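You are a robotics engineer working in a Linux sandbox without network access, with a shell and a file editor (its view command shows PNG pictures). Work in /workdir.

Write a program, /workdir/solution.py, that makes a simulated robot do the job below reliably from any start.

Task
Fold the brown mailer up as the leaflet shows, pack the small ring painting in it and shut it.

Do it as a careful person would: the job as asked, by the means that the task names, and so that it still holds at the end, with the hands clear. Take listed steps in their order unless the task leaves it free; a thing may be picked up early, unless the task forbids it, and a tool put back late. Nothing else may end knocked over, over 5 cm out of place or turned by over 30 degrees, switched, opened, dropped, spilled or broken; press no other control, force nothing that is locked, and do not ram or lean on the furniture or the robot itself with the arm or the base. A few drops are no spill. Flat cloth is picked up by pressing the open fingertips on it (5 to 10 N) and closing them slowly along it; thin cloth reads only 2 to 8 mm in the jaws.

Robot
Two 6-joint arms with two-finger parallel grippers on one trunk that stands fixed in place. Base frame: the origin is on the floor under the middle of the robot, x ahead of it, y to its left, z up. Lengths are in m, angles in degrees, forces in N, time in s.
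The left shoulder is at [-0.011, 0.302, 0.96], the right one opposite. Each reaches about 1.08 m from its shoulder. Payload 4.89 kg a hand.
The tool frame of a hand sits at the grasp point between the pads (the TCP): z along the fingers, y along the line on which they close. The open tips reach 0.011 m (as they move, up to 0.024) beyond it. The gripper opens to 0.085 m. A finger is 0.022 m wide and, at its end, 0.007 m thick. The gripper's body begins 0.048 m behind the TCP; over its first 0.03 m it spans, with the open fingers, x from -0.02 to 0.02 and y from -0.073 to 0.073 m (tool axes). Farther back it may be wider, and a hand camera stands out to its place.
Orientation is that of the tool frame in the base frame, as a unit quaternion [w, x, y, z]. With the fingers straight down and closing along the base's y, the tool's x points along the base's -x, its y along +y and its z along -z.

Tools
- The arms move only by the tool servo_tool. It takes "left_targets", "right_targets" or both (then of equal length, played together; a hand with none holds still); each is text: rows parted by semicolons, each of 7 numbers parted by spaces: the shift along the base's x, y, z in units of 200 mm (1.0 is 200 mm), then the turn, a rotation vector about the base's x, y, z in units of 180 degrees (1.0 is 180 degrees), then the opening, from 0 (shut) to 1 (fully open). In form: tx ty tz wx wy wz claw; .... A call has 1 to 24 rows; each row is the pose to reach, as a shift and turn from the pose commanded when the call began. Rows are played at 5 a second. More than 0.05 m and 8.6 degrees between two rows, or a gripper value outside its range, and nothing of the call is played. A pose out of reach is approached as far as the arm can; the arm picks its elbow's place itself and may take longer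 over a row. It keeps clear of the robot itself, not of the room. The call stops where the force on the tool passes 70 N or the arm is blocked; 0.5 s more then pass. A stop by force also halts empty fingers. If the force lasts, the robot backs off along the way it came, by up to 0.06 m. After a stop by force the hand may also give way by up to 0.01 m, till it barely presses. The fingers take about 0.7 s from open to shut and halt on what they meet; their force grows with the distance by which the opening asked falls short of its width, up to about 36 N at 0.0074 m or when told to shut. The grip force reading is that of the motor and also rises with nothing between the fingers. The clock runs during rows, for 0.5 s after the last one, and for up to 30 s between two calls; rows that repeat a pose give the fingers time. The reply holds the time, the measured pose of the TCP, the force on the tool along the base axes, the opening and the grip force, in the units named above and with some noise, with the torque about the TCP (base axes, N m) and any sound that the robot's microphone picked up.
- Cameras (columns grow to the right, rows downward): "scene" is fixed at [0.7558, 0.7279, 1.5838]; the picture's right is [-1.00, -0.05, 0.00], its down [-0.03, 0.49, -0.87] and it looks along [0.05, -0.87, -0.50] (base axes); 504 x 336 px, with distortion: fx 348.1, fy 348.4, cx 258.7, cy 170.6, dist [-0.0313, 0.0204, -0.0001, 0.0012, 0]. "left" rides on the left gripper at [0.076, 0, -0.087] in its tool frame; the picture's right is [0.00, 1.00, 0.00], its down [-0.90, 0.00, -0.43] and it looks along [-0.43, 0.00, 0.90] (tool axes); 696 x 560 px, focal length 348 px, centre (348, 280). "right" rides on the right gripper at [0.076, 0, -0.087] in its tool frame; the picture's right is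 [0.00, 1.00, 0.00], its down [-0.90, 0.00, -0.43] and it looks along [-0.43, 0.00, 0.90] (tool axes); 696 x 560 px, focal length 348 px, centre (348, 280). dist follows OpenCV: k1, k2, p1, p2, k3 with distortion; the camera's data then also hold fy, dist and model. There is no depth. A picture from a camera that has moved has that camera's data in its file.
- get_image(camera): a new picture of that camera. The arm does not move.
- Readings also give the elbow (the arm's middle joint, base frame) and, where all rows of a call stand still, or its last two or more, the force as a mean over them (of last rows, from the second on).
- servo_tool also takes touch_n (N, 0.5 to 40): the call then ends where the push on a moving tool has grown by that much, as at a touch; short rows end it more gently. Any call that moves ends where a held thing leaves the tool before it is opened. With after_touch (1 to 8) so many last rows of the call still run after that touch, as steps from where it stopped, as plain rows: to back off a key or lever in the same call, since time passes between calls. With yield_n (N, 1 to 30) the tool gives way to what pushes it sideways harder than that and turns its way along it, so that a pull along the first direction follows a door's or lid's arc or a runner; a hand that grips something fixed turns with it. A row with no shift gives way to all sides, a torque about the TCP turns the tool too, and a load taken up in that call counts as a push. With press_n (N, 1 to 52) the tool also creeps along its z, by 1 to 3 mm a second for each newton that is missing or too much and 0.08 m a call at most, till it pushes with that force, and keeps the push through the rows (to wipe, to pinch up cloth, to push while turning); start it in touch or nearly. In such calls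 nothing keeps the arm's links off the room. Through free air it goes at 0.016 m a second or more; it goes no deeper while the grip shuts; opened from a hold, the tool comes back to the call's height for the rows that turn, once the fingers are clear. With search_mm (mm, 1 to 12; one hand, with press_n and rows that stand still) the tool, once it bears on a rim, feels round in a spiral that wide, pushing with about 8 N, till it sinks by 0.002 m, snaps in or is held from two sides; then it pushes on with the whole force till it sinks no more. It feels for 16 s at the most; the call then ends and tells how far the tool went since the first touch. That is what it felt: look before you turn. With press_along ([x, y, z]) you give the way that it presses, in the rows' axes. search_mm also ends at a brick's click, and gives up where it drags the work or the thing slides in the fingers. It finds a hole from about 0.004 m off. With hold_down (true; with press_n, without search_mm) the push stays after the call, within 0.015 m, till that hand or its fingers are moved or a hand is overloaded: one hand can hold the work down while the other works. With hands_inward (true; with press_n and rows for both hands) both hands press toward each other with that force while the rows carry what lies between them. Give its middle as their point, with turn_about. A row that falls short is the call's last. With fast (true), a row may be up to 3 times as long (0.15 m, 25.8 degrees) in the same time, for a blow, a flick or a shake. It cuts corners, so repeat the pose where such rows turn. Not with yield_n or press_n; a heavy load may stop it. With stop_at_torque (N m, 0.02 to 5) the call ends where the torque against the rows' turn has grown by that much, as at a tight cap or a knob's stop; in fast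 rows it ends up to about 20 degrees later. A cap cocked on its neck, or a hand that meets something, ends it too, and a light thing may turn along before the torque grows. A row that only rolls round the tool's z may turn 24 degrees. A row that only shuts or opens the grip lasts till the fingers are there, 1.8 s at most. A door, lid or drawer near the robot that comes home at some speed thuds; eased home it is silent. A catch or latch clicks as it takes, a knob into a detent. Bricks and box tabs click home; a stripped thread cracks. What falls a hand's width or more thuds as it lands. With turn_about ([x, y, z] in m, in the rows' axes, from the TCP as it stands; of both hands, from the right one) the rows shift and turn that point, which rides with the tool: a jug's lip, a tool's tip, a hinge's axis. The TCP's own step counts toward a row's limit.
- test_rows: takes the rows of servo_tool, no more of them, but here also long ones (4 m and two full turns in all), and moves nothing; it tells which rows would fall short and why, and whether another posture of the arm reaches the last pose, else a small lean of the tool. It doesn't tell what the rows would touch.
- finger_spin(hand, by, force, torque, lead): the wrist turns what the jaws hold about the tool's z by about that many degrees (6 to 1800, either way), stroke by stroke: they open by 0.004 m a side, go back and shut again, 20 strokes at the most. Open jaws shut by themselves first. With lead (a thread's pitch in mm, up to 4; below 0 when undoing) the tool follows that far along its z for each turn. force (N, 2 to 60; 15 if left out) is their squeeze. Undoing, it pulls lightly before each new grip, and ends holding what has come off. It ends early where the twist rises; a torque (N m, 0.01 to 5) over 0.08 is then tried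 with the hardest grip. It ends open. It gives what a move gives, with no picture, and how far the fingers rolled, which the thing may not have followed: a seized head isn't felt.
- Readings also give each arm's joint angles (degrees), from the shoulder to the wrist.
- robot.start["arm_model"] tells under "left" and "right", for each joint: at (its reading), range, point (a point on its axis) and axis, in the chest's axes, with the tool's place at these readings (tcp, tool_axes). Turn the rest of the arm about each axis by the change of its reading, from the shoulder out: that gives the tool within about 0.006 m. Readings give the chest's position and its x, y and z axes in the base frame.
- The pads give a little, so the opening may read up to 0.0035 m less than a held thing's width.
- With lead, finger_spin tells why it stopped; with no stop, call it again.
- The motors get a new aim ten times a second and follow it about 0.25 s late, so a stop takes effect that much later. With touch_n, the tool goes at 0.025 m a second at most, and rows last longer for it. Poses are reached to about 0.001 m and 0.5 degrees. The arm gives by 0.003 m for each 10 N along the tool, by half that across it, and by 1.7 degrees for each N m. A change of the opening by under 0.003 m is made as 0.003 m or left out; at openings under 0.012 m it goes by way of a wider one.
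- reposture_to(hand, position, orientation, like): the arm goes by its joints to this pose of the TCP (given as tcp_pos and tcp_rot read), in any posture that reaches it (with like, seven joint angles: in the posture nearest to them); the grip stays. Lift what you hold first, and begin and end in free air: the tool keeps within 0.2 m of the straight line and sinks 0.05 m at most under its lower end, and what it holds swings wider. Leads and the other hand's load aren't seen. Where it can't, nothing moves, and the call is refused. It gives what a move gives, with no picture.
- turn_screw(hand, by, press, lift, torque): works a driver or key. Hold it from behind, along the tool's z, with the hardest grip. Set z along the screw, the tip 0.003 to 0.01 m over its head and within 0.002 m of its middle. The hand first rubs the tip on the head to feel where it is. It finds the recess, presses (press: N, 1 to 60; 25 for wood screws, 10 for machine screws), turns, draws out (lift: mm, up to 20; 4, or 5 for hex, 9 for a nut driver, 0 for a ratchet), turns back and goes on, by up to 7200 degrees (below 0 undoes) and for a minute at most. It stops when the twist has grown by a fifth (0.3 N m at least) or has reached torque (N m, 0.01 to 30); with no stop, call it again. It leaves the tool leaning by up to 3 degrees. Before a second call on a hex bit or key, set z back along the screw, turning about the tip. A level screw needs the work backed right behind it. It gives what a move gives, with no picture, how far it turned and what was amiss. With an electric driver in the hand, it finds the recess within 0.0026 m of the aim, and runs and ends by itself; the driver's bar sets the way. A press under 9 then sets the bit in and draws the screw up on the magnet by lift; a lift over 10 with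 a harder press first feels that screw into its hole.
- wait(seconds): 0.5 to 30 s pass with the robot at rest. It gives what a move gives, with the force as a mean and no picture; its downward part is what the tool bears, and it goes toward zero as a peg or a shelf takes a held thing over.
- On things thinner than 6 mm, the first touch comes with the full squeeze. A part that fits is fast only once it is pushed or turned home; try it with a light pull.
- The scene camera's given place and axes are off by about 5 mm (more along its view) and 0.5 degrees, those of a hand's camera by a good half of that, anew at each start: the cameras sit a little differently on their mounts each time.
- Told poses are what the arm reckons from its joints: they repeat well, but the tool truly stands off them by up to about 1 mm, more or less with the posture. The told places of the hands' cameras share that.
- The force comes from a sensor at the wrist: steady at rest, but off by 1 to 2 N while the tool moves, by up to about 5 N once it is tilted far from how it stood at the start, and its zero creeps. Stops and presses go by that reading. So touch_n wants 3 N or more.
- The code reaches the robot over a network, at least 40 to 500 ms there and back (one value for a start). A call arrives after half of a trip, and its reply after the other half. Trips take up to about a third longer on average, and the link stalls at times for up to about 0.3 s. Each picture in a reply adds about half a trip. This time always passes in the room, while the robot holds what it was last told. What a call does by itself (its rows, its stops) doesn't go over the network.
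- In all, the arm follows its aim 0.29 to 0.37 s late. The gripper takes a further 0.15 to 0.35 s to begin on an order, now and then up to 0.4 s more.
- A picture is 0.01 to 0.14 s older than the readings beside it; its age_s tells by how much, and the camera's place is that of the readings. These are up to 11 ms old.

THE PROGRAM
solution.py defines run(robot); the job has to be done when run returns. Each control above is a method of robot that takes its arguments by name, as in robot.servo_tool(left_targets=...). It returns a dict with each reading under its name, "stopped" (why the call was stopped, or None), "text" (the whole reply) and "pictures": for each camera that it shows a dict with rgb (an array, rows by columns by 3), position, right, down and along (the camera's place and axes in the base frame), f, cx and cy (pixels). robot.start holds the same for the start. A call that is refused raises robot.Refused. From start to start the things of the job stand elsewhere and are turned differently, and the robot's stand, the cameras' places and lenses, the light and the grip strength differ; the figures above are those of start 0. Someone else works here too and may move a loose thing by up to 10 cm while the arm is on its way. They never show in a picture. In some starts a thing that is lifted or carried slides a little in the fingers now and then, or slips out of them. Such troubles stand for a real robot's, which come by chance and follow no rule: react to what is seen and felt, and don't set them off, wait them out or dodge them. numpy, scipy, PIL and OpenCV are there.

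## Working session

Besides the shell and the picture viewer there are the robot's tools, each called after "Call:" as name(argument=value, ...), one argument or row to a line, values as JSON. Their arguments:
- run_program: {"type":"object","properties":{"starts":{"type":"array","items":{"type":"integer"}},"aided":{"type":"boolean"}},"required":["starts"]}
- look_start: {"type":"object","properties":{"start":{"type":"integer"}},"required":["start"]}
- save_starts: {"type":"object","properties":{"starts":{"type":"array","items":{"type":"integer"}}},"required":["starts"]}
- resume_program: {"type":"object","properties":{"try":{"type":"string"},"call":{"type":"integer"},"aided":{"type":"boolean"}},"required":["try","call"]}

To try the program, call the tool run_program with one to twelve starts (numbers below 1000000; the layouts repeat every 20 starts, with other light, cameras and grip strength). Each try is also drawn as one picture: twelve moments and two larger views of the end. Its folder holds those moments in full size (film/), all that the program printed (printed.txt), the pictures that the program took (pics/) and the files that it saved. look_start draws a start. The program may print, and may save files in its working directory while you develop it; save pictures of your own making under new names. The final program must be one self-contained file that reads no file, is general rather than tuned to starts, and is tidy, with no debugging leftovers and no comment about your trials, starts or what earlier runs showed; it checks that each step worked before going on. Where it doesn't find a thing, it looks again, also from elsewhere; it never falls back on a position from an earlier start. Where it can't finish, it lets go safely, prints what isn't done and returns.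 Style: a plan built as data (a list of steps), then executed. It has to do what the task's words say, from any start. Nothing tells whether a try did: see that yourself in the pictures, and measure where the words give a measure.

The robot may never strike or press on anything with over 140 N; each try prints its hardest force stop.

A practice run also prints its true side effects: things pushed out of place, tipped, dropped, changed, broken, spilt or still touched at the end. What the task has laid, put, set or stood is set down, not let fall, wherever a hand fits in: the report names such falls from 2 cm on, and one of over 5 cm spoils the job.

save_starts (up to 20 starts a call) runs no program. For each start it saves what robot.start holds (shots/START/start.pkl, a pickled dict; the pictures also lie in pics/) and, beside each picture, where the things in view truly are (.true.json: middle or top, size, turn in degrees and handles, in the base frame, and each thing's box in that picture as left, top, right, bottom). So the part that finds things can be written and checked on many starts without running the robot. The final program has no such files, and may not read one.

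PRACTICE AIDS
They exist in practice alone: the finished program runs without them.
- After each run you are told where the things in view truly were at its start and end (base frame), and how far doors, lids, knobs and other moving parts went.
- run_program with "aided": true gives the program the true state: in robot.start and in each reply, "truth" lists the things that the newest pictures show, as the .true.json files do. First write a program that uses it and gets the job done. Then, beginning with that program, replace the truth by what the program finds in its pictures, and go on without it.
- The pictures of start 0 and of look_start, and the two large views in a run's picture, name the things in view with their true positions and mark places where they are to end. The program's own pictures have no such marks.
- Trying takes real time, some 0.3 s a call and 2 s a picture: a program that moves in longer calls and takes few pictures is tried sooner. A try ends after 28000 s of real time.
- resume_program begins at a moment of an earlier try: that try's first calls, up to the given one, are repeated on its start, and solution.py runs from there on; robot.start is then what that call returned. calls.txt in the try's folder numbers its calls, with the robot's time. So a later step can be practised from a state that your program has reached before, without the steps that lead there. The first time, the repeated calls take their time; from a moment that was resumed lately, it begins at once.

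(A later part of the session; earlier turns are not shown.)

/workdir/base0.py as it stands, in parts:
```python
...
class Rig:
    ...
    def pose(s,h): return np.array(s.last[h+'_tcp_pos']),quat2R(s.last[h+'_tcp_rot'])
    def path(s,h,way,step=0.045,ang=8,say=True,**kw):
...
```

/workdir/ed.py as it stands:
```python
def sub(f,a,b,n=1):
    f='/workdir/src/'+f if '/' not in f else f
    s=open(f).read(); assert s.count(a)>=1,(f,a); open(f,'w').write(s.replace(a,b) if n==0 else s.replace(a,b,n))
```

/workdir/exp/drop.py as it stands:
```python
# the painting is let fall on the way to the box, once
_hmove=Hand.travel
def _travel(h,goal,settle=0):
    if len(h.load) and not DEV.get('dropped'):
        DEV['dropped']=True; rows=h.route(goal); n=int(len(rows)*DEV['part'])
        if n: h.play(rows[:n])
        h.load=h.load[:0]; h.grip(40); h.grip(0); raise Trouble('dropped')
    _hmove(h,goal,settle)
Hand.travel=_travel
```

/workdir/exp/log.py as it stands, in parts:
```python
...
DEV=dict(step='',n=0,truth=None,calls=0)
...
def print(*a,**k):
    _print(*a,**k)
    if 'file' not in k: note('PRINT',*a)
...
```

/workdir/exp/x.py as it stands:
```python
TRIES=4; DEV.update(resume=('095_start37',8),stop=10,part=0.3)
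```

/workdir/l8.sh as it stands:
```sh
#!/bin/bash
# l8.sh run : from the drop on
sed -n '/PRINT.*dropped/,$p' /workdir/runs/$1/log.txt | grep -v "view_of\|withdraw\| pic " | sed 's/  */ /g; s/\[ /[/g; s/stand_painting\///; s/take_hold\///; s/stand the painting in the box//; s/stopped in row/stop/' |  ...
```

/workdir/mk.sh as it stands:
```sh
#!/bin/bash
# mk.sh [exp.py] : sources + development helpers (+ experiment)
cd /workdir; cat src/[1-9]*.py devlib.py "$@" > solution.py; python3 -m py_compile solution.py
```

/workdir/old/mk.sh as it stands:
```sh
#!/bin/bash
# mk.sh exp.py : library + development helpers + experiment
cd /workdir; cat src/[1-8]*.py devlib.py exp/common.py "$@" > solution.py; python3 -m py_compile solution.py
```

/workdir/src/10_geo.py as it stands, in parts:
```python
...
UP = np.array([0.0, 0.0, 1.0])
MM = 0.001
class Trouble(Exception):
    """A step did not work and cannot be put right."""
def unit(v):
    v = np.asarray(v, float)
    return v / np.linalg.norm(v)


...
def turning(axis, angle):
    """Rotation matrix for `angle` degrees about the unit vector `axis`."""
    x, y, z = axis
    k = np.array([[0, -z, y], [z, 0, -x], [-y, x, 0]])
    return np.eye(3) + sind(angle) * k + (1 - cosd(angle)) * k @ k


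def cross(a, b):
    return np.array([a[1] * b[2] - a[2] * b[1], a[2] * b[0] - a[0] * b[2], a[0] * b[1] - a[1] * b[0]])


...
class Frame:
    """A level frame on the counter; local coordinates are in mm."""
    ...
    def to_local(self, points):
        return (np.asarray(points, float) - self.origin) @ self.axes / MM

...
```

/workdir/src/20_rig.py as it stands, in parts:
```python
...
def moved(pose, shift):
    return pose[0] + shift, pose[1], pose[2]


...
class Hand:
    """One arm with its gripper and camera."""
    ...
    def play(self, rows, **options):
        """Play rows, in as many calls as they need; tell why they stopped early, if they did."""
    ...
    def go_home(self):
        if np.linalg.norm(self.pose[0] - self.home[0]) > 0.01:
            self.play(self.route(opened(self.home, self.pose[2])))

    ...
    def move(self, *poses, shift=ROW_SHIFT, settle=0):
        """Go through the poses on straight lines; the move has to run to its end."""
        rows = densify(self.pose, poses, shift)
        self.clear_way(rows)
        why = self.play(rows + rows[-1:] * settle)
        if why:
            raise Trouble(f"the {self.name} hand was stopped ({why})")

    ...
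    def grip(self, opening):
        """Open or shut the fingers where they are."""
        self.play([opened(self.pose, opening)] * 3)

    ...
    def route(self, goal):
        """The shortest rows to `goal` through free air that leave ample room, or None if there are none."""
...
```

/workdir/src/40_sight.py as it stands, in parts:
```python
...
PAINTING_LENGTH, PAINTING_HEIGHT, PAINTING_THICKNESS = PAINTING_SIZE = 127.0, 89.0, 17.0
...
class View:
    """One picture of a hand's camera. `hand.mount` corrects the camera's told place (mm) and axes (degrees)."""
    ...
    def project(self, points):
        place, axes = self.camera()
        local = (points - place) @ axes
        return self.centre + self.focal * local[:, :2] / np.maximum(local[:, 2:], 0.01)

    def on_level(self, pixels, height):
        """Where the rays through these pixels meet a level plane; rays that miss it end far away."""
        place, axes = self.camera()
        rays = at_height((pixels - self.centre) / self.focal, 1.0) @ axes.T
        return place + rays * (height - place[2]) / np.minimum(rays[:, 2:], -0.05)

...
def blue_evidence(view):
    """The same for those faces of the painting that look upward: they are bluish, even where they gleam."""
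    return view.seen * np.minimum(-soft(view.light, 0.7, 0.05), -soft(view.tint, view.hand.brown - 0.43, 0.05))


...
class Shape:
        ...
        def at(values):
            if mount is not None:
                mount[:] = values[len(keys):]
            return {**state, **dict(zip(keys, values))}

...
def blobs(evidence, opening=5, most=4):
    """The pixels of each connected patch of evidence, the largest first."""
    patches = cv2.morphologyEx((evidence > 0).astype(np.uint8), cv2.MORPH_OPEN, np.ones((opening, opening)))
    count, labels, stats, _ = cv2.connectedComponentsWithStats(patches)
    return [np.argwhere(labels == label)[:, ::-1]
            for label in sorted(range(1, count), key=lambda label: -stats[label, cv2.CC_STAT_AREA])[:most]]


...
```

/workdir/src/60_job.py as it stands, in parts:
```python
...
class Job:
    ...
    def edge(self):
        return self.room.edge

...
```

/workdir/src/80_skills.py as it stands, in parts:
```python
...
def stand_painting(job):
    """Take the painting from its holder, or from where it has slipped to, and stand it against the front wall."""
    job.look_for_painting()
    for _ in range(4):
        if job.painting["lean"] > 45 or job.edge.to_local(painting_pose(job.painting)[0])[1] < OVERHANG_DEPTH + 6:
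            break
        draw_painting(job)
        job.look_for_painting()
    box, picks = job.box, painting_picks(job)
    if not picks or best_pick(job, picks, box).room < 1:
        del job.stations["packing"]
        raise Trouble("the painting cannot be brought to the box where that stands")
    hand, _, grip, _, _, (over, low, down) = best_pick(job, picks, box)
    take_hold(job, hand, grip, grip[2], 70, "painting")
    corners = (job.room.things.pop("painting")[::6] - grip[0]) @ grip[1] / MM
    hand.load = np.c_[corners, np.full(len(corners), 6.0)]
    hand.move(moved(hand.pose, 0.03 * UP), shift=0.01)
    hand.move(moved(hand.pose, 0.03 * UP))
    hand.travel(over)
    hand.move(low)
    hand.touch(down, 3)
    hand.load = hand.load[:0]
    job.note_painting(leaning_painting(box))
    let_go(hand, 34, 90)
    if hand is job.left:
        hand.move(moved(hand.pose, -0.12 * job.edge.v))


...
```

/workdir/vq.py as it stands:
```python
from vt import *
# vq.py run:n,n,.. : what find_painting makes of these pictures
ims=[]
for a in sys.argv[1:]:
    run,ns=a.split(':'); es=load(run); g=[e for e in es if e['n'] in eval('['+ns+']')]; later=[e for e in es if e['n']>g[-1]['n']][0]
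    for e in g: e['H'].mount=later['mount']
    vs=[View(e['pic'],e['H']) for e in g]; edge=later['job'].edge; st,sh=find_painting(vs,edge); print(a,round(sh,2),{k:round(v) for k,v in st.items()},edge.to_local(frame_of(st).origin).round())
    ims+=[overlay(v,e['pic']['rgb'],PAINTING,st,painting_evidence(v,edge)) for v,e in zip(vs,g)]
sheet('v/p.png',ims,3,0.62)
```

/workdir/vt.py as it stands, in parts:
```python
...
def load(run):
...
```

Call:
resume_program(
  try="095_start37",
  call=187,
  aided=true,
)

```text
start 37: the program ran to its end; ended at 562 s after 69 calls; force stops 0; side effects: none; picture: runs/096_start37/film.png
truly, at the start (base frame, m): brown mailer middle [0.75, -0.197, 0.913], turned -142.0 degrees; small ring painting middle [0.999, 0.021, 0.967], turned 37.0 degrees; brown mailer inside top [0.753, -0.2, 0.914], turned -142.0 degrees; brown mailer right inner wall middle [0.61, -0.308, 0.913], turned to 0.0 degrees (shut 90.0, open 0.0); brown mailer right front ear middle [0.605, -0.201, 0.913], turned to -0.0 degrees (shut 90.0, open 0.0); brown mailer right wall top middle [0.633, -0.29, 0.913], turned to -0.0 degrees (shut 90.0, open 0.0); brown mailer right outer wall middle [0.656, -0.271, 0.913], turned to -0.0 degrees (shut 90.0, open 0.0); brown mailer right back ear middle [0.712, -0.337, 0.913], turned to -0.0 degrees (shut 90.0, open 0.0); brown mailer front wall middle [0.696, -0.128, 0.913], turned to -0.0 degrees (shut 90.0, open 0.0); brown mailer right lid wing middle [0.78, -0.398, 0.913], turned to 0.0 degrees (shut 90.0, open 0.0); brown mailer back wall middle [0.805, -0.266, 0.913], turned to -0.1 degrees (shut 90.0, open 0.0)
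truly, at the end (base frame, m): brown mailer middle [0.712, -0.302, 0.912], turned -165.0 degrees; small ring painting middle [0.716, -0.315, 0.922], turned 15.0 degrees; brown mailer inside top [0.713, -0.306, 0.914], turned -165.0 degrees; brown mailer tuck flap middle [0.73, -0.367, 1.108], turned to 0.0 degrees (shut 90.0, open 0.0); brown mailer lid middle [0.729, -0.364, 1.025], turned to -1.4 degrees (shut 90.0, open 0.0); brown mailer right lid wing middle [0.631, -0.39, 1.027], turned to 0.1 degrees (shut 90.0, open 0.0); brown mailer left lid wing middle [0.827, -0.338, 1.027], turned to 0.0 degrees (shut 90.0, open 0.0); brown mailer right wall top middle [0.625, -0.325, 0.965], turned to 93.3 degrees (shut 90.0, open 0.0); brown mailer left wall top middle [0.799, -0.278, 0.965], turned to 93.6 degrees (shut 90.0, open 0.0); brown mailer front wall middle [0.696, -0.243, 0.939], turned to 90.2 degrees (shut 90.0, open 0.0); brown mailer right inner wall middle [0.629, -0.324, 0.939], turned to 85.9 degrees (shut 90.0, open 0.0); brown mailer right front ear middle [0.616, -0.292, 0.938], turned to 89.5 degrees (shut 90.0, open 0.0); brown mailer right outer wall middle [0.622, -0.326, 0.939], turned to 89.5 degrees (shut 90.0, open 0.0); brown mailer right back ear middle [0.634, -0.359, 0.938], turned to 89.5 degrees (shut 90.0, open 0.0); brown mailer back wall middle [0.728, -0.361, 0.939], turned to 89.4 degrees (shut 90.0, open 0.0); brown mailer left inner wall middle [0.796, -0.279, 0.939], turned to 85.7 degrees (shut 90.0, open 0.0)
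truly, parts that move: brown mailer right inner wall turns from 90 (shut) to 0 (open) degrees: 0 at the start, -0.9 to 108.6 on the way, 85.9 at the end; brown mailer right front ear turns from 90 (shut) to 0 (open) degrees: -0 at the start, -6.7 to 141.4 on the way, 89.5 at the end; brown mailer right wall top turns from 90 (shut) to 0 (open) degrees: -0 at the start, -1.3 to 99.5 on the way, 93.3 at the end; brown mailer right outer wall turns from 90 (shut) to 0 (open) degrees: -0 at the start, -3.7 to 90.5 on the way, 89.5 at the end; brown mailer right back ear turns from 90 (shut) to 0 (open) degrees: -0 at the start, -9.6 to 144.7 on the way, 89.5 at the end; brown mailer front wall turns from 90 (shut) to 0 (open) degrees: -0 at the start, -0.2 to 140.6 on the way, 90.2 at the end; brown mailer right lid wing turns from 90 (shut) to 0 (open) degrees: 0 at the start, 0 to 0.1 on the way, 0.1 at the end; brown mailer back wall turns from 90 (shut) to 0 (open) degrees: -0.1 at the start, -0.1 to 141.7 on the way, 89.4 at the end
stand the painting in the box: dropped
stand the painting in the box: the left hand was stopped (out of reach)
The mailer is folded, packed and shut.
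```

```bash
cd /workdir && ./l8.sh 096_start37 140
```

```text
PRINT : dropped
 SEE 99% err [-1.4 0.6 -0. ] y-0.3 moved [-0. -0.] y-0 
 PACKED None
 PAINT 34% lean 90 heel 13 err [2.2 -2.8 -3.9] y-3.1 tilt 90
 PAINT 50% lean 90 heel 19 err [1.9 -1.6 -0.4] y-1.0 tilt 90
 224 t500 l close_in/_travel/travel [-158. -154.3 112.4] w50.0 [-0.7 -0.4 0.3] 
 225 t504 l close_in/approach/touch [-216.1 -170.2 76.5] w50.0 [-0.8 -0.4 0.1] 
 226 t506 l shut_on/grip [-219. -171.7 74.7] w16.8 [-0.6 -0.4 0.4] 
 227 t507 l move [-219.2 -171.5 104.8] w16.8 [-0.7 -0.6 -1.1] 
 228 t508 l move [-219.7 -171.5 134.7] w16.8 [-0.3 -0.3 -1.2] 
 229 t512 l _travel/travel [37.5 -35.1 146.6] w16.8 [-0.2 -0.6 -0.8] 
 230 t513 l move [37.6 -54.8 98. ] w16.8 [-0.4 -0.2 -0.5] 
 231 t515 l touch [37.1 -55. 72.4] w16.8 [-0.8 -0.4 1.3] stop 1 (left hand): 
 232 t517 l let_go/grip [37.7 -55.3 73.1] w34.0 [-0.6 -0.6 0.6] 
 233 t518 l let_go/move [95.9 -75.7 139. ] w34.0 [-0.2 -0.7 0.4] 
 234 t520 l move [126.3 -127.9 139.2] w34.0 [-0.4 0. 0.2] left hand out of reach, approached as far as the a:row 2 (row 2: the arm would mee
PRINT : the left hand was stopped (out of reach)
 SEE 96% err [-1.3 0.5 -0. ] y-0.4 moved [0. -0.] y-0 
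 PACKED lean 108 heel 0 err [0.1 1.7 -0.1] y-0.3 tilt 70
STEP 9 lay the painting flat calls 238
 239 t530 r close_in/_travel/travel [0.5 -80.7 141.8] w40.0 [0.5 0.5 1.3] 
 AGREE 99%
 241 t535 l touch/clear_way/go_home [219.4 -403. 254.4] w54.0 [-0.5 0.4 0.2] 
 242 t537 l touch/clear_way/go_home [228. -426.3 265.2] w54.0 [-0.7 0.2 0. ] 
 243 t540 r close_in/approach/touch [-0.1 -59.1 75.8] w40.0 [0.7 0.4 1.2] 
 244 t542 r shut_on/grip [-0.1 -58.5 74.5] w16.8 [0.7 0.8 1.5] 
 245 t544 r lay_painting/move [0.5 -0.7 64.3] w16.8 [1.7 1.8 -0.1] 
 246 t546 r lay_painting/touch [0.6 -0.5 59.3] w16.8 [1.3 1.7 1.4] stop 1 (right hand): 
 247 t548 r lay_painting/move [-0.4 0.3 61. ] w21.1 [1.8 1.6 0.2] 
 248 t549 r lay_painting/move [-0.5 -2.7 56.7] w29.3 [1.3 1.1 0.4] 
 249 t550 r lay_painting/move [-0.3 -4.7 51. ] w37.2 [0.9 0.4 1.1] 
 250 t552 r lay_painting/move [0. -4.3 42.2] w45.2 [0.8 0.6 0.5] 
 251 t553 r lay_painting/move [-0.5 -4.3 32.8] w51.9 [0.2 -0.5 0.9] 
 252 t555 r lay_painting/move [-0.3 -3.6 26.4] w57.3 [0.6 -0.1 0.7] 
 253 t557 r lay_painting/move [-1. 1.6 20.9] w62.4 [1.1 -1.5 1.3] 
 254 t558 r lay_painting/move [-0.4 -4. 140.5] w62.0 [0.5 -0.8 -0.3] 
 SEE 97% err [-1.4 0.8 -0. ] y-0.1 moved [1. 3.] y0 
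 PACKED lean 0 heel 0 err [0.9 0.9 0.5] y-0.1 tilt 0
STEP 10 fold one wing of the lid in calls 256
STEP 11 fold the other wing in calls 256
STEP 12 fold the flap calls 256
STEP 13 shut the lid calls 256
PRINT The mailer is folded, packed and shut.
```

View /workdir/runs/096_start37/film.png

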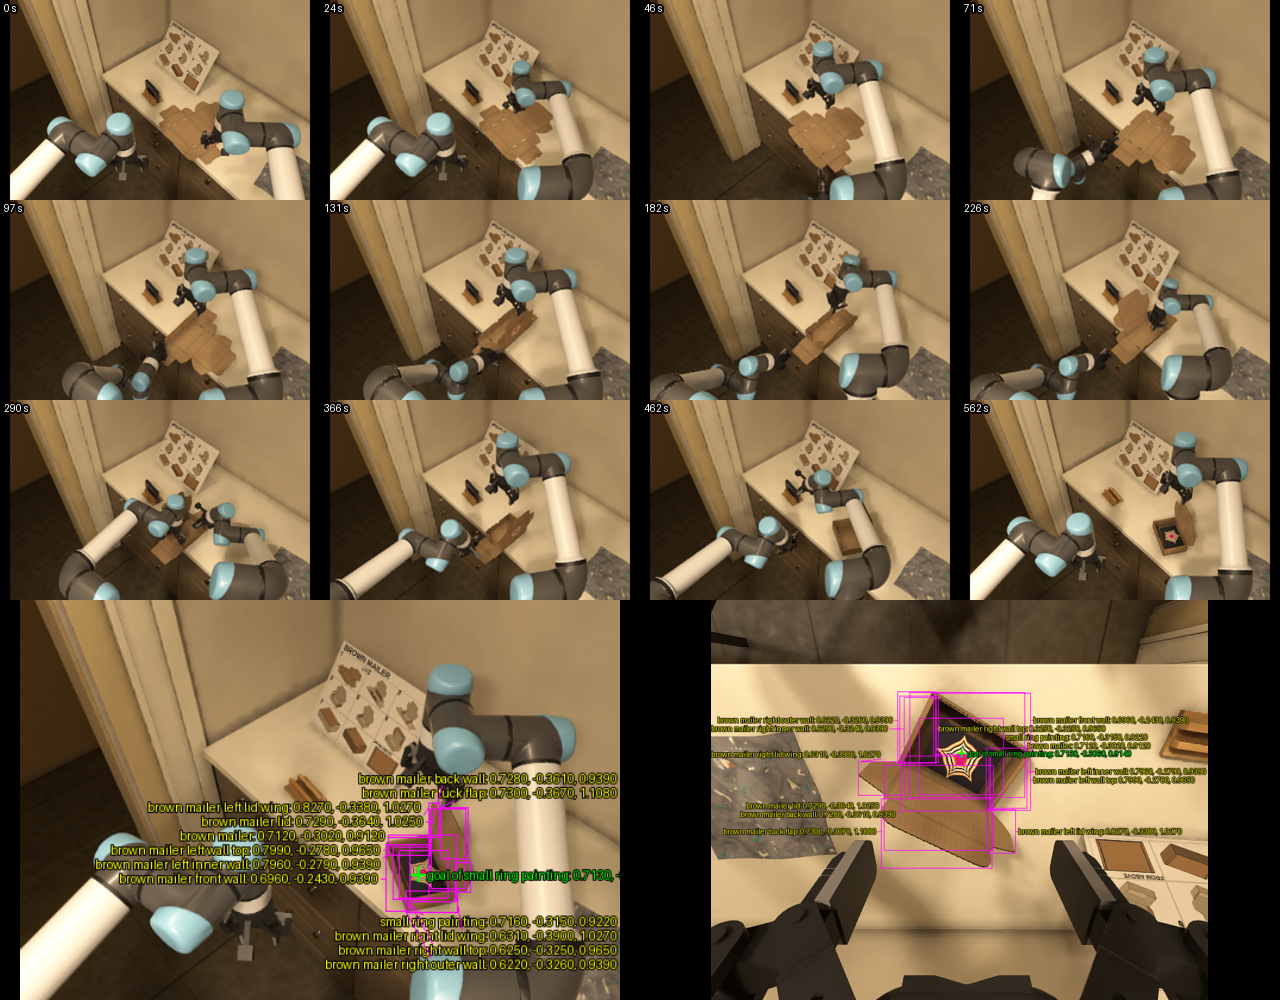

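```bash
cd /workdir && cat > /tmp/e.py <<'EOF'
import sys; sys.path.insert(0,'/workdir')
from ed import sub
sub('src/80_skills.py',"""    if hand is job.left:
        hand.move(moved(hand.pose, -0.12 * job.edge.v))
""","""    job.left.go_home()
""")
EOF
python3 /tmp/e.py; echo "TRIES=4; DEV.update(resume=('095_start37',8),stop=10,part=0.55)" > exp/x.py; ./mk.sh exp/log.py exp/drop.py exp/x.py
```

```text
(no output)
```

Call:
resume_program(
  try="095_start37",
  call=187,
  aided=true,
)

```text
start 37: the program ran to its end; ended at 569 s after 70 calls; force stops 0; side effects: none; picture: runs/097_start37/film.png
truly, at the start (base frame, m): brown mailer middle [0.75, -0.197, 0.913], turned -142.0 degrees; small ring painting middle [0.999, 0.021, 0.967], turned 37.0 degrees; brown mailer inside top [0.753, -0.2, 0.914], turned -142.0 degrees; brown mailer right inner wall middle [0.61, -0.308, 0.913], turned to 0.0 degrees (shut 90.0, open 0.0); brown mailer right front ear middle [0.605, -0.201, 0.913], turned to -0.0 degrees (shut 90.0, open 0.0); brown mailer right wall top middle [0.633, -0.29, 0.913], turned to -0.0 degrees (shut 90.0, open 0.0); brown mailer right outer wall middle [0.656, -0.271, 0.913], turned to -0.0 degrees (shut 90.0, open 0.0); brown mailer right back ear middle [0.712, -0.337, 0.913], turned to -0.0 degrees (shut 90.0, open 0.0); brown mailer front wall middle [0.696, -0.128, 0.913], turned to -0.0 degrees (shut 90.0, open 0.0); brown mailer right lid wing middle [0.78, -0.398, 0.913], turned to 0.0 degrees (shut 90.0, open 0.0); brown mailer back wall middle [0.805, -0.266, 0.913], turned to -0.1 degrees (shut 90.0, open 0.0)
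truly, at the end (base frame, m): brown mailer middle [0.713, -0.301, 0.912], turned -165.0 degrees; small ring painting middle [0.716, -0.314, 0.922], turned 15.0 degrees; brown mailer inside top [0.714, -0.305, 0.914], turned -165.0 degrees; brown mailer tuck flap middle [0.73, -0.366, 1.108], turned to 0.0 degrees (shut 90.0, open 0.0); brown mailer lid middle [0.729, -0.363, 1.025], turned to -1.4 degrees (shut 90.0, open 0.0); brown mailer right lid wing middle [0.631, -0.389, 1.027], turned to 0.1 degrees (shut 90.0, open 0.0); brown mailer left lid wing middle [0.827, -0.338, 1.027], turned to 0.0 degrees (shut 90.0, open 0.0); brown mailer right wall top middle [0.625, -0.325, 0.965], turned to 93.3 degrees (shut 90.0, open 0.0); brown mailer left wall top middle [0.8, -0.278, 0.965], turned to 93.5 degrees (shut 90.0, open 0.0); brown mailer front wall middle [0.697, -0.242, 0.939], turned to 90.2 degrees (shut 90.0, open 0.0); brown mailer right inner wall middle [0.629, -0.324, 0.939], turned to 85.9 degrees (shut 90.0, open 0.0); brown mailer right outer wall middle [0.622, -0.325, 0.939], turned to 89.5 degrees (shut 90.0, open 0.0); brown mailer back wall middle [0.728, -0.361, 0.939], turned to 89.4 degrees (shut 90.0, open 0.0); brown mailer left inner wall middle [0.796, -0.279, 0.939], turned to 85.7 degrees (shut 90.0, open 0.0); brown mailer left outer wall middle [0.803, -0.277, 0.939], turned to 89.5 degrees (shut 90.0, open 0.0); brown mailer left back ear middle [0.809, -0.312, 0.938], turned to 89.5 degrees (shut 90.0, open 0.0)
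truly, parts that move: brown mailer right inner wall turns from 90 (shut) to 0 (open) degrees: 0 at the start, 0 to 85.9 on the way, 85.9 at the end; brown mailer right front ear turns from 90 (shut) to 0 (open) degrees: -0 at the start, -0 to 89.5 on the way, 89.5 at the end; brown mailer right wall top turns from 90 (shut) to 0 (open) degrees: -0 at the start, -0 to 93.3 on the way, 93.3 at the end; brown mailer right outer wall turns from 90 (shut) to 0 (open) degrees: -0 at the start, -0 to 89.5 on the way, 89.5 at the end; brown mailer right back ear turns from 90 (shut) to 0 (open) degrees: -0 at the start, -0 to -0 on the way, -0 at the end; brown mailer front wall turns from 90 (shut) to 0 (open) degrees: -0 at the start, -0 to 90.3 on the way, 90.2 at the end; brown mailer right lid wing turns from 90 (shut) to 0 (open) degrees: 0 at the start, 0 to 0.1 on the way, 0.1 at the end; brown mailer back wall turns from 90 (shut) to 0 (open) degrees: -0.1 at the start, -0.1 to 89.4 on the way, 89.4 at the end
stand the painting in the box: dropped
The mailer is folded, packed and shut.
```

```bash
cd /workdir && ./l8.sh 097_start37 140
```

```text
PRINT : dropped
 SEE 98% err [-1.6 0.6 -0. ] y-0.2 moved [-0. -0.] y-0 
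 PACKED None
 PAINT 5% lean 90 heel 0 err [-16.4 4.6 12. ] y0.9 tilt 90
 PAINT 38% lean 90 heel 0 err [1.1 0. -0.2] y0.3 tilt 90
 PAINT 64% lean 90 heel 0 err [1.1 -0.2 0.6] y0.7 tilt 90
 228 t513 r close_in/_travel/travel [-46.7 -102.3 160.9] w50.0 [0. -1.1 0.1] 
 229 t515 r close_in/_travel/travel [-47.7 -104.4 128.2] w50.0 [0.1 -1.2 -0.3] 
 230 t518 r close_in/approach/touch [-88.1 -123.8 74.4] w50.0 [0.1 -0.8 -0.3] 
 231 t520 r shut_on/grip [-89.9 -124.8 71.8] w16.8 [0.1 -0.6 -0.2] 
 232 t522 r move [-90. -124. 102.] w16.8 [0.7 -1. -2.1] 
 233 t523 r move [-89.9 -124.1 131.9] w16.8 [0.6 -1.1 -1.6] 
 234 t525 r _travel/travel [38.5 -34.5 147.4] w16.8 [0.6 -0.2 -0.7] 
 235 t526 r move [37.8 -54.7 99.5] w16.8 [1.1 0.2 -0.7] 
 236 t529 r touch [38.1 -54.9 73.7] w16.8 [0.7 0.7 0.7] stop 1 (right hand): 
 237 t530 r let_go/grip [38.8 -55.2 74.6] w34.0 [0.8 0.8 0.3] 
 238 t532 r let_go/move [97.1 -75.8 140.5] w34.0 [0.4 0.6 -0.3] 
 239 t536 l go_home [228.2 -425.6 259.5] w0.0 [-0.8 0.7 0.5] 
 SEE 96% err [-1.2 0.7 -0. ] y-0.1 moved [0. 0.] y0 
 PACKED lean 108 heel 0 err [0.7 1.7 -0.1] y-0.3 tilt 69
STEP 9 lay the painting flat calls 241
 242 t544 r close_in/_travel/travel [-0.3 -81. 142. ] w39.6 [0.7 0.6 0.7] 
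 AGREE 97%
 244 t548 r close_in/approach/touch [-0.5 -59.1 75.4] w39.6 [0.7 0.2 0.9] 
 245 t550 r shut_on/grip [-0.7 -58.6 74.3] w16.8 [0.8 0.8 1.4] 
 246 t552 r lay_painting/move [0.3 -0.5 63.8] w16.8 [1.2 2.1 0.2] 
 247 t553 r lay_painting/touch [0.2 -0.4 59.1] w16.8 [1.4 1.8 1.7] stop 1 (right hand): 
 248 t555 r lay_painting/move [-0.9 -0.4 60.8] w21.1 [1.6 1.4 0.7] 
 249 t556 r lay_painting/move [-0.7 -2.6 56.5] w29.3 [1.3 1. 0.4] 
 250 t558 r lay_painting/move [-0.9 -5.3 50.3] w37.2 [0.8 0.1 0.6] 
 251 t559 r lay_painting/move [-0.4 -4.8 41.8] w45.2 [0.3 -0.4 1.2] 
 252 t561 r lay_painting/move [-0.6 -4.3 32.4] w51.9 [0.5 -0. 0.5] 
 253 t562 r lay_painting/move [-0.5 -3.4 26.1] w57.3 [0.4 -0.2 0.9] 
 254 t564 r lay_painting/move [-0.7 1.3 20.5] w62.4 [-0. -1.2 1.3] 
 255 t565 r lay_painting/move [-0.5 -4.1 139.7] w62.0 [0.4 -0.3 -0.2] 
 SEE 97% err [-1.6 0.9 -0. ] y-0.1 moved [-0. 3.] y-0 
 PACKED lean 0 heel 0 err [1.4 0.1 0.5] y-0.3 tilt 0
STEP 10 fold one wing of the lid in calls 257
STEP 11 fold the other wing in calls 257
STEP 12 fold the flap calls 257
STEP 13 shut the lid calls 257
PRINT The mailer is folded, packed and shut.
```

```bash
cd /workdir && cat > exp/drop.py <<'EOF'
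# the painting is let fall on the way to the box, once
_hmove=Hand.travel
def _travel(h,goal,settle=0):
    if len(h.load) and not DEV.get('dropped'):
        DEV['dropped']=True; rows=h.route(goal); n=int(len(rows)*DEV['part'])
        if n: h.play(rows[:n])
        if DEV.get('tip'):
            ax=cross(UP,h.pose[1][:,1]); h.move((h.pose[0],turning(unit(ax),DEV['tip'])@h.pose[1],0))
        h.load=h.load[:0]; h.grip(60); h.grip(0); raise Trouble('dropped')
    _hmove(h,goal,settle)
Hand.travel=_travel
EOF
echo "TRIES=4; DEV.update(resume=('095_start37',8),stop=10,part=0.45,tip=25)" > exp/x.py; ./mk.sh exp/log.py exp/drop.py exp/x.py
```

```text
(no output)
```

Call:
resume_program(
  try="095_start37",
  call=187,
  aided=true,
)

```text
start 37: the program ran to its end; ended at 682 s after 123 calls; force stops 0; side effects: none; picture: runs/098_start37/film.png
truly, at the start (base frame, m): brown mailer middle [0.75, -0.197, 0.913], turned -142.0 degrees; small ring painting middle [0.999, 0.021, 0.967], turned 37.0 degrees; brown mailer inside top [0.753, -0.2, 0.914], turned -142.0 degrees; brown mailer right inner wall middle [0.61, -0.308, 0.913], turned to 0.0 degrees (shut 90.0, open 0.0); brown mailer right front ear middle [0.605, -0.201, 0.913], turned to -0.0 degrees (shut 90.0, open 0.0); brown mailer right wall top middle [0.633, -0.29, 0.913], turned to -0.0 degrees (shut 90.0, open 0.0); brown mailer right outer wall middle [0.656, -0.271, 0.913], turned to -0.0 degrees (shut 90.0, open 0.0); brown mailer right back ear middle [0.712, -0.337, 0.913], turned to -0.0 degrees (shut 90.0, open 0.0); brown mailer front wall middle [0.696, -0.128, 0.913], turned to -0.0 degrees (shut 90.0, open 0.0); brown mailer right lid wing middle [0.78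, -0.398, 0.913], turned to 0.0 degrees (shut 90.0, open 0.0); brown mailer back wall middle [0.805, -0.266, 0.913], turned to -0.1 degrees (shut 90.0, open 0.0)
truly, at the end (base frame, m): brown mailer middle [0.711, -0.299, 0.912], turned -165.0 degrees; small ring painting middle [0.699, -0.252, 0.959], turned 15.0 degrees; brown mailer inside top [0.712, -0.303, 0.914], turned -165.0 degrees; brown mailer tuck flap middle [0.729, -0.363, 1.108], turned to 0.0 degrees (shut 90.0, open 0.0); brown mailer lid middle [0.728, -0.361, 1.025], turned to -1.0 degrees (shut 90.0, open 0.0); brown mailer right lid wing middle [0.63, -0.387, 1.027], turned to 0.1 degrees (shut 90.0, open 0.0); brown mailer left lid wing middle [0.826, -0.334, 1.027], turned to 0.0 degrees (shut 90.0, open 0.0); brown mailer right wall top middle [0.624, -0.322, 0.965], turned to 93.3 degrees (shut 90.0, open 0.0); brown mailer front wall middle [0.695, -0.24, 0.939], turned to 90.2 degrees (shut 90.0, open 0.0); brown mailer right inner wall middle [0.628, -0.321, 0.939], turned to 85.9 degrees (shut 90.0, open 0.0); brown mailer left wall top middle [0.799, -0.275, 0.965], turned to 93.6 degrees (shut 90.0, open 0.0); brown mailer right outer wall middle [0.621, -0.323, 0.939], turned to 89.5 degrees (shut 90.0, open 0.0); brown mailer back wall middle [0.728, -0.359, 0.939], turned to 89.4 degrees (shut 90.0, open 0.0); brown mailer left inner wall middle [0.795, -0.276, 0.939], turned to 85.7 degrees (shut 90.0, open 0.0); brown mailer left outer wall middle [0.802, -0.275, 0.939], turned to 89.5 degrees (shut 90.0, open 0.0); brown mailer left back ear middle [0.807, -0.309, 0.938], turned to 89.5 degrees (shut 90.0, open 0.0)
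truly, parts that move: brown mailer right inner wall turns from 90 (shut) to 0 (open) degrees: 0 at the start, 0 to 85.9 on the way, 85.9 at the end; brown mailer right front ear turns from 90 (shut) to 0 (open) degrees: -0 at the start, -0 to 89.5 on the way, 89.5 at the end; brown mailer right wall top turns from 90 (shut) to 0 (open) degrees: -0 at the start, -0 to 93.3 on the way, 93.3 at the end; brown mailer right outer wall turns from 90 (shut) to 0 (open) degrees: -0 at the start, -0 to 89.5 on the way, 89.5 at the end; brown mailer right back ear turns from 90 (shut) to 0 (open) degrees: -0 at the start, -0 to -0 on the way, -0 at the end; brown mailer front wall turns from 90 (shut) to 0 (open) degrees: -0 at the start, -0 to 90.3 on the way, 90.2 at the end; brown mailer right lid wing turns from 90 (shut) to 0 (open) degrees: 0 at the start, 0 to 0.1 on the way, 0.1 at the end; brown mailer back wall turns from 90 (shut) to 0 (open) degrees: -0.1 at the start, -0.1 to 89.4 on the way, 89.4 at the end
stand the painting in the box: dropped
stand the painting in the box: it has not worked
stand the painting in the box: the right hand's camera cannot get a view
stand the painting in the box: the right hand's camera cannot get a view
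Not done: stand the painting in the box; lay the painting flat; fold one wing of the lid in; fold the other wing in; fold the flap; shut the lid
```

```bash
cd /workdir && ./l8.sh 098_start37 140
```

```text
PRINT : dropped
 SEE 98% err [-1.6 0.6 -0. ] y0.0 moved [0. -0.] y-0 
 PACKED None
 PAINT 80% lean -1 heel 0 err [0.4 0.2 1.2] y0.6 tilt 180
 PAINT 46% lean -4 heel 0 err [4.2 -2.5 3.9] y0.7 tilt 180
 225 t504 r draw_painting/_travel/travel [-235.8 -27.3 89.9] w50.4 [0.5 -0. 0.9] 
 226 t508 r draw_painting/approach/touch [-235.7 -27.4 6.9] w50.4 [0.7 0.1 0.7] 
 227 t511 r draw_painting/move [-168.4 -144.6 6.9] w50.4 [0.4 0.6 1.2] 
 228 t513 r draw_painting/move [-172.2 -138. 126.6] w50.4 [0.9 -0. 0.6] 
 PAINT 48% lean 2 heel 0
 PAINT 65% lean -0 heel 0
 237 t530 r draw_painting/_travel/travel [-172.1 -127.8 89.6] w50.4 [0.6 -0.8 0.6] 
 238 t535 r draw_painting/approach/touch [-172.3 -127.8 6.7] w50.4 [0.4 -0.6 0.4] 
 239 t536 r draw_painting/move [-150.2 -165.7 6.8] w50.4 [0. -0.2 0.5] 
 240 t538 r draw_painting/move [-153.8 -159.1 126.8] w50.4 [0.7 -0.6 -0.2] 
 PAINT 44% lean 2 heel 0 err [0.8 -1.7 1.9] y0.5 tilt 180
 245 t550 l _travel/travel/go_home [224.6 -427.2 259.6] w0.0 [-0.4 0.3 -0.2] 
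 246 t555 r close_in/_travel/travel [-29.9 -248.2 37.1] w50.4 [1.7 1.9 -0.3] 
 247 t557 r close_in/_travel/travel [-19.7 -256.8 12.2] w50.4 [2.3 1.9 -0.6] 
 248 t560 r close_in/approach/touch [-80.9 -222.8 10.3] w50.4 [2.2 1.7 -0.7] 
 249 t562 r shut_on/grip [-83.8 -221.1 10.2] w16.8 [2.5 1.8 -0.8] 
 250 t564 r move [-83.8 -221.1 39.6] w16.8 [2.1 2.2 -1.5] 
 251 t565 r move [-83.9 -221.1 70.2] w16.8 [2.4 2.3 -1.9] 
 252 t569 r _travel/travel [29.9 -34.6 147. ] w16.8 [0.3 -0.2 -0.9] 
 253 t571 r move [29.5 -54.4 97.8] w16.8 [0.8 0.9 -0.4] 
 254 t573 r touch [29.7 -55.1 73. ] w16.8 [0.4 0.7 0.5] stop 1 (right hand): 
 255 t575 r let_go/grip [30.2 -55.4 73.8] w34.0 [0.5 0.7 0.6] 
 256 t576 r let_go/move [75.8 -78.8 147.6] w34.0 [0.7 1. 0.6] 
 SEE 96% err [-1.9 0.6 -0. ] y0.0 moved [-0. 0.] y-0 
 PACKED None
PRINT : it has not worked
 SEE 95% err [-1.8 0.8 -0. ] y0.0 moved [0. 0.] y0 
 PACKED None
 PAINT 16% lean 90 heel 0 err [0.7 11.2 8. ] y0.1 tilt 111
 PAINT 16% lean 90 heel 0 err [-5.3 11.7 8. ] y0.1 tilt 111
 PAINT 24% lean 12 heel 0 err [10.3 -7.2 -30.4] y0.1 tilt 111
 PAINT 12% lean 90 heel 0 err [-0. 12.2 8. ] y0.0 tilt 111
 PAINT 16% lean 90 heel 0 err [-5.2 11.9 8. ] y0.1 tilt 111
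 PAINT 24% lean 12 heel 0 err [10.2 -6.7 -30.5] y0.1 tilt 111
PRINT : the right hand's camera cannot get a view
 SEE 96% err [-1.7 0.6 -0. ] y0.1 moved [0. -0.] y0 
 PACKED None
 PAINT 16% lean 90 heel 0 err [-5.8 11.3 8. ] y0.1 tilt 111
 PAINT 24% lean 12 heel 0 err [10.5 -7.1 -30.4] y0.1 tilt 111
 PAINT 15% lean 90 heel 0 err [1. 10.6 8. ] y0.1 tilt 111
 PAINT 14% lean 90 heel 0 err [0.1 12. 8. ] y-0.0 tilt 111
 PAINT 16% lean 90 heel 0 err [-4.9 11.9 8. ] y0.1 tilt 111
 PAINT 16% lean 90 heel 0 err [-5.2 11.9 8. ] y0.1 tilt 111
PRINT : the right hand's camera cannot get a view
PRINT Not done: ; lay the painting flat; fold one wing of the lid in; fold the other wing in; fold the flap; shut the lid
```

```bash
cd /workdir && grep -n "pic .* look$\|pic .* look \|PACKED" runs/098_start37/log.txt | head; grep "PACKED" -B2 runs/097_start37/log.txt | grep pic; cat pv.py | head -30; sed -n '/^def blue_evidence/,/^def /p' src/40_sight.py; sed -n '/^def blobs/,/^def /p' src/40_sight.py
```

```text
11: pic 29 look 
34: pic 33 look 
36:  PACKED None
83: pic 44 look 
85:  PACKED None
88: pic 45 look 
90:  PACKED None
123: pic 58 look 
125:  PACKED None
 pic 33 look 
 pic 40 look 
 pic 42 look 
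import sys,pickle,cv2,numpy as np
run=sys.argv[1]; ims=[]
for n in sys.argv[2:]:
    e=pickle.load(open(f'/workdir/runs/{run}/p{int(n):03d}.pkl','rb')); rgb=e['pic']['rgb']
    im=np.clip(rgb[...,::-1]*min(2.2,200/np.percentile(rgb,95)),0,255).astype(np.uint8).copy(); cv2.putText(im,f"{n} {e['hand']} {e['tag']}",(5,25),0,0.8,(0,255,255),2); ims.append(im)
cols=min(3,len(ims)); sc=1 if len(ims)<3 else 0.62
ims=[cv2.resize(a,None,fx=sc,fy=sc,interpolation=cv2.INTER_AREA) for a in ims]
while len(ims)%cols: ims.append(ims[0]*0)
cv2.imwrite('/workdir/v/p.png',np.vstack([np.hstack(ims[i:i+cols]) for i in range(0,len(ims),cols)]))
def blue_evidence(view):
    """The same for those faces of the painting that look upward: they are bluish, even where they gleam."""
    return view.seen * np.minimum(-soft(view.light, 0.7, 0.05), -soft(view.tint, view.hand.brown - 0.43, 0.05))


def painting_evidence(view, edge):
def blobs(evidence, opening=5, most=4):
    """The pixels of each connected patch of evidence, the largest first."""
    patches = cv2.morphologyEx((evidence > 0).astype(np.uint8), cv2.MORPH_OPEN, np.ones((opening, opening)))
    count, labels, stats, _ = cv2.connectedComponentsWithStats(patches)
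    return [np.argwhere(labels == label)[:, ::-1]
            for label in sorted(range(1, count), key=lambda label: -stats[label, cv2.CC_STAT_AREA])[:most]]


def guesses_on(view, pixels, state, middle, yaws):
```

```bash
cd /workdir && cat > /tmp/q.py <<'EOF'
from lib import *
import types
def load(run,n):
    e=pickle.load(open(f'/workdir/runs/{run}/p{n:03d}.pkl','rb'))
    h=types.SimpleNamespace(mount=e['mount'],brown=e['brown'],width=e['R']['right_gripper_width']/MM,pose=(0,0,85))
    return e,h
ims=[]
for run,n in (('098_start37',44),('097_start37',40)):
    e,h=load(run,n); v=View(e['pic'],h); b=Frame(*e['state']['box'][1:])
    c=v.project(b.at(0,0,30)[None])[0].astype(int); rgb=e['pic']['rgb'][...,::-1]; ev=blue_evidence(v)
    im=np.clip(rgb*1.8,0,255).astype(np.uint8); m=im.copy(); m[ev>0]=(255,0,0)
    sl=np.s_[max(0,c[1]-100):c[1]+100,c[0]-120:c[0]+120]
    ims.append(np.hstack([cv2.resize(x[sl],None,fx=2.5,fy=2.5,interpolation=cv2.INTER_CUBIC) for x in (im,m)]))
    for px in blobs(ev,3,40):
        s=b.to_local(v.on_level(px,b.origin[2]+MM*PAINTING_HEIGHT))[:,:2].astype(np.float32)
        if len(px)>50 and np.abs(s.mean(0)).max()<120: print(run,len(px),cv2.minAreaRect(s))
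cv2.imwrite('v/p.png',np.vstack(ims))
EOF
cp /tmp/q.py q1.py; ./py q1.py; sed -n '/^class View/,/^def soft/p' src/40_sight.py | head -40
```

```text
class View:
    """One picture of a hand's camera. `hand.mount` corrects the camera's told place (mm) and axes (degrees)."""

    def __init__(self, picture, hand):
        self.told_place = np.array(picture["position"])
        self.told_axes = np.column_stack([picture["right"], picture["down"], picture["along"]])
        self.focal, self.centre, self.hand = picture["f"], np.array([picture["cx"], picture["cy"]]) - 0.5, hand
        rgb = cv2.GaussianBlur(picture["rgb"].astype(np.float32), (0, 0), 0.7) + 3
        self.tint = cv2.GaussianBlur(np.log(rgb[..., 0] / rgb[..., 2]), (0, 0), 0.7)
        self.light = rgb.mean(axis=2)
        self.seen = self.beside_robot(hand)
        self.light /= np.percentile(self.light[self.seen], 93)

    def camera(self):
        mount = self.hand.mount
        return (self.told_place + MM * self.told_axes @ mount[:3],
                self.told_axes @ from_rotvec(np.radians(mount[3:])))

    def project(self, points):
        place, axes = self.camera()
        local = (points - place) @ axes
        return self.centre + self.focal * local[:, :2] / np.maximum(local[:, 2:], 0.01)

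    def on_level(self, pixels, height):
        """Where the rays through these pixels meet a level plane; rays that miss it end far away."""
        place, axes = self.camera()
        rays = at_height((pixels - self.centre) / self.focal, 1.0) @ axes.T
        return place + rays * (height - place[2]) / np.minimum(rays[:, 2:], -0.05)

    def beside_robot(self, hand):
        """The part of the picture that neither the hand's own fingers nor the other arm hide."""
        hidden = np.zeros(self.light.shape, np.uint8)
        place, axes, _ = hand.measured(0)
        half, tip = hand.width / 2, tip_reach(hand.width)
        blocks = [((-19, 23), (-30, 30), (-65, -49))]
        for side in (1, -1):
            blocks += [((-11, 11), side * np.array([half, half + 8]), (tip - 20, tip)),
                       ((-11, 11), side * np.array([half, half + 13]), (tip - 46, tip - 20)),
                       ((-16, 16), side * np.array([0.8 * half, half + 30]), (-65, tip - 46)),
                       ((-19, 19), side * np.array([0.55 * half, half + 30]), (-65, tip - 58))]Traceback (most recent call last):
  File "/workdir/q1.py", line 9, in <module>
    e,h=load(run,n); v=View(e['pic'],h); b=Frame(*e['state']['box'][1:])
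                       ~~~~^^^^^^^^^^^^
  File "/workdir/src/40_sight.py", line 22, in __init__
    self.seen = self.beside_robot(hand)
                ~~~~~~~~~~~~~~~~~^^^^^^
  File "/workdir/src/40_sight.py", line 44, in beside_robot
    place, axes, _ = hand.measured(0)
                     ^^^^^^^^^^^^^
AttributeError: 'types.SimpleNamespace' object has no attribute 'measured'
```

View /workdir/v/p.png

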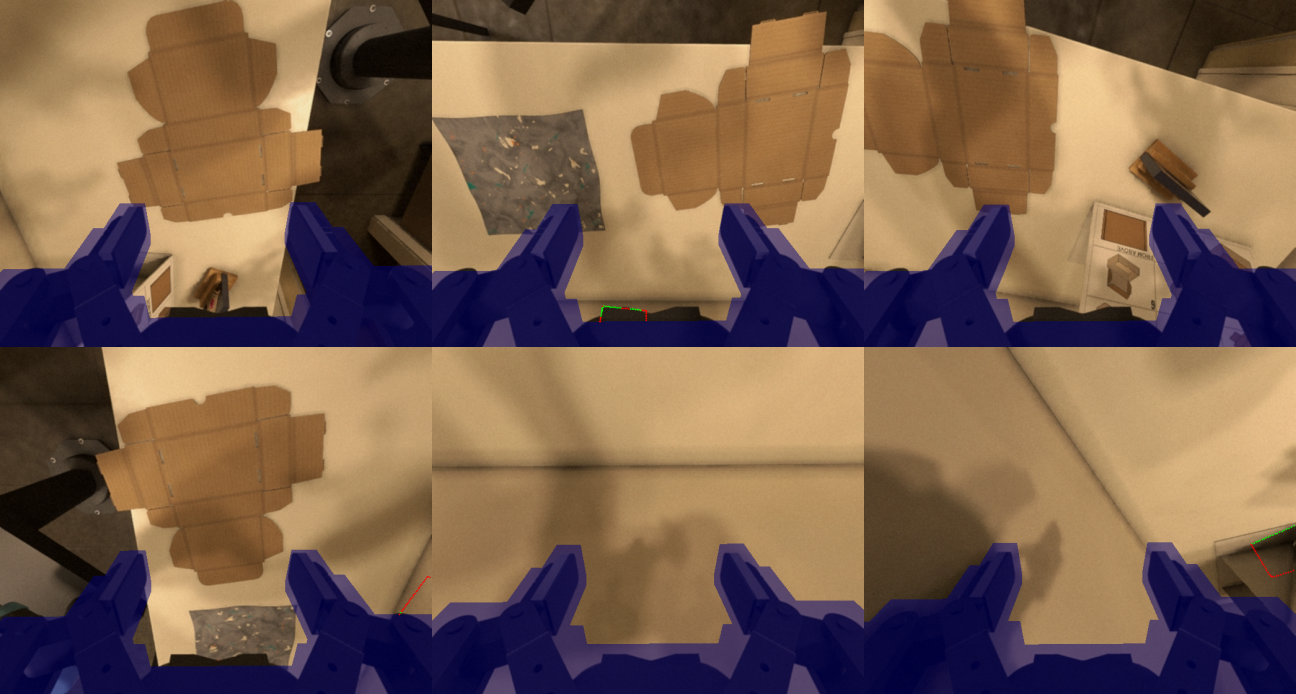

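```bash
cd /workdir && sed -n 1,25p vt.py; grep -n "def load" -A14 vt.py vq.py vc.py | head -40
```

```text
from lib import *
import sys
def load(run):
    "job stand-ins for the logged pictures of a run"
    S=pickle.load(open(sorted(glob.glob(f'runs/{run}/step*.pkl'))[0],'rb')); k=int(run.split('start')[1])
    out=[]; es=[pickle.load(open(f,'rb'))|{'n':int(f[-7:-4])} for f in sorted(glob.glob(f'runs/{run}/p[0-9]*.pkl'))]
    for i,e in enumerate(es):
        r=Still(k); r.start={**r.start,**S['model']}; job=Job(r); job.left.reply,job.right.reply=e['L'],e['R']
        st=e['state']; F=lambda x: Frame(*x[1:]) if x else None
        job.room.edge=F(st['edge']); job.right.brown=e['brown']; hand=getattr(job,e['hand']); hand.mount=e['mount']
        if st['box']: job.note_mailer(state_of(F(st['box']),st['folds']))
        job.painting=st['painting'] and {'heel':0.0,**st['painting']}; job.locked=st.get('locked',{})
        last=i+1==len(es) or es[i+1]['step']!=e['step']
        e.update(job=job,H=hand,last=last,run=run); out.append(e)
    return out
NAMES={'front':'front wall','back':'back wall','lid':'lid','flap':'tuck flap'}
for _s,_n in ((1,'right'),(-1,'left')):
    for _a,_b in (('front ear','front ear'),('back ear','back ear'),('outer','outer wall'),('top','wall top'),('inner','inner wall'),('wing','lid wing')): NAMES[_a,_s]=_n+' '+_b
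def truefolds(r):
    T=things(r); return {k:T['brown mailer '+n]['now'] for k,n in NAMES.items() if 'brown mailer '+n in T}
def short(k): return k if isinstance(k,str) else {'front ear':'fe','back ear':'be'}.get(k[0],k[0])+'+-'[k[1]<0]
vt.py:3:def load(run):
vt.py-4-    "job stand-ins for the logged pictures of a run"
vt.py-5-    S=pickle.load(open(sorted(glob.glob(f'runs/{run}/step*.pkl'))[0],'rb')); k=int(run.split('start')[1])
vt.py-6-    out=[]; es=[pickle.load(open(f,'rb'))|{'n':int(f[-7:-4])} for f in sorted(glob.glob(f'runs/{run}/p[0-9]*.pkl'))]
vt.py-7-    for i,e in enumerate(es):
vt.py-8-        r=Still(k); r.start={**r.start,**S['model']}; job=Job(r); job.left.reply,job.right.reply=e['L'],e['R']
vt.py-9-        st=e['state']; F=lambda x: Frame(*x[1:]) if x else None
vt.py-10-        job.room.edge=F(st['edge']); job.right.brown=e['brown']; hand=getattr(job,e['hand']); hand.mount=e['mount']
vt.py-11-        if st['box']: job.note_mailer(state_of(F(st['box']),st['folds']))
vt.py-12-        job.painting=st['painting'] and {'heel':0.0,**st['painting']}; job.locked=st.get('locked',{})
vt.py-13-        last=i+1==len(es) or es[i+1]['step']!=e['step']
vt.py-14-        e.update(job=job,H=hand,last=last,run=run); out.append(e)
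vt.py-15-    return out
vt.py-16-NAMES={'front':'front wall','back':'back wall','lid':'lid','flap':'tuck flap'}
vt.py-17-for _s,_n in ((1,'right'),(-1,'left')):
```

```bash
cd /workdir && cat > q1.py <<'EOF'
from vt import *
ims=[]
for a in sys.argv[1:]:
    run,n=a.split(':'); e=[x for x in load(run) if x['n']==int(n)][0]; job=e['job']; v=View(e['pic'],e['H']); b=job.box
    c=v.project(b.at(0,0,30)[None])[0].astype(int); rgb=e['pic']['rgb'][...,::-1]; ev=blue_evidence(v)
    im=np.clip(rgb*1.8,0,255).astype(np.uint8); m=im.copy(); m[ev>0]=(255,0,0)
    sl=np.s_[max(0,c[1]-100):max(0,c[1]-100)+200,c[0]-120:c[0]+120]
    ims.append(np.hstack([cv2.resize(x[sl],None,fx=2,fy=2,interpolation=cv2.INTER_CUBIC) for x in (im,m)]))
    for px in blobs(ev,3,40):
        s=b.to_local(v.on_level(px,b.origin[2]+MM*PAINTING_HEIGHT))[:,:2].astype(np.float32)
        if len(px)>50 and np.abs(s.mean(0)).max()<120: print(run,len(px),np.round(np.hstack(cv2.minAreaRect(s))))
cv2.imwrite('v/p.png',np.vstack(ims))
EOF
./py q1.py 098_start37:44 097_start37:40
```

```text
098_start37 760 [ 37. -64.  54.  14.   1.]
098_start37 741 [-31. -64.  65.  14.   1.]
097_start37 1554 [ -0. -64. 128.  14.   0.]
```

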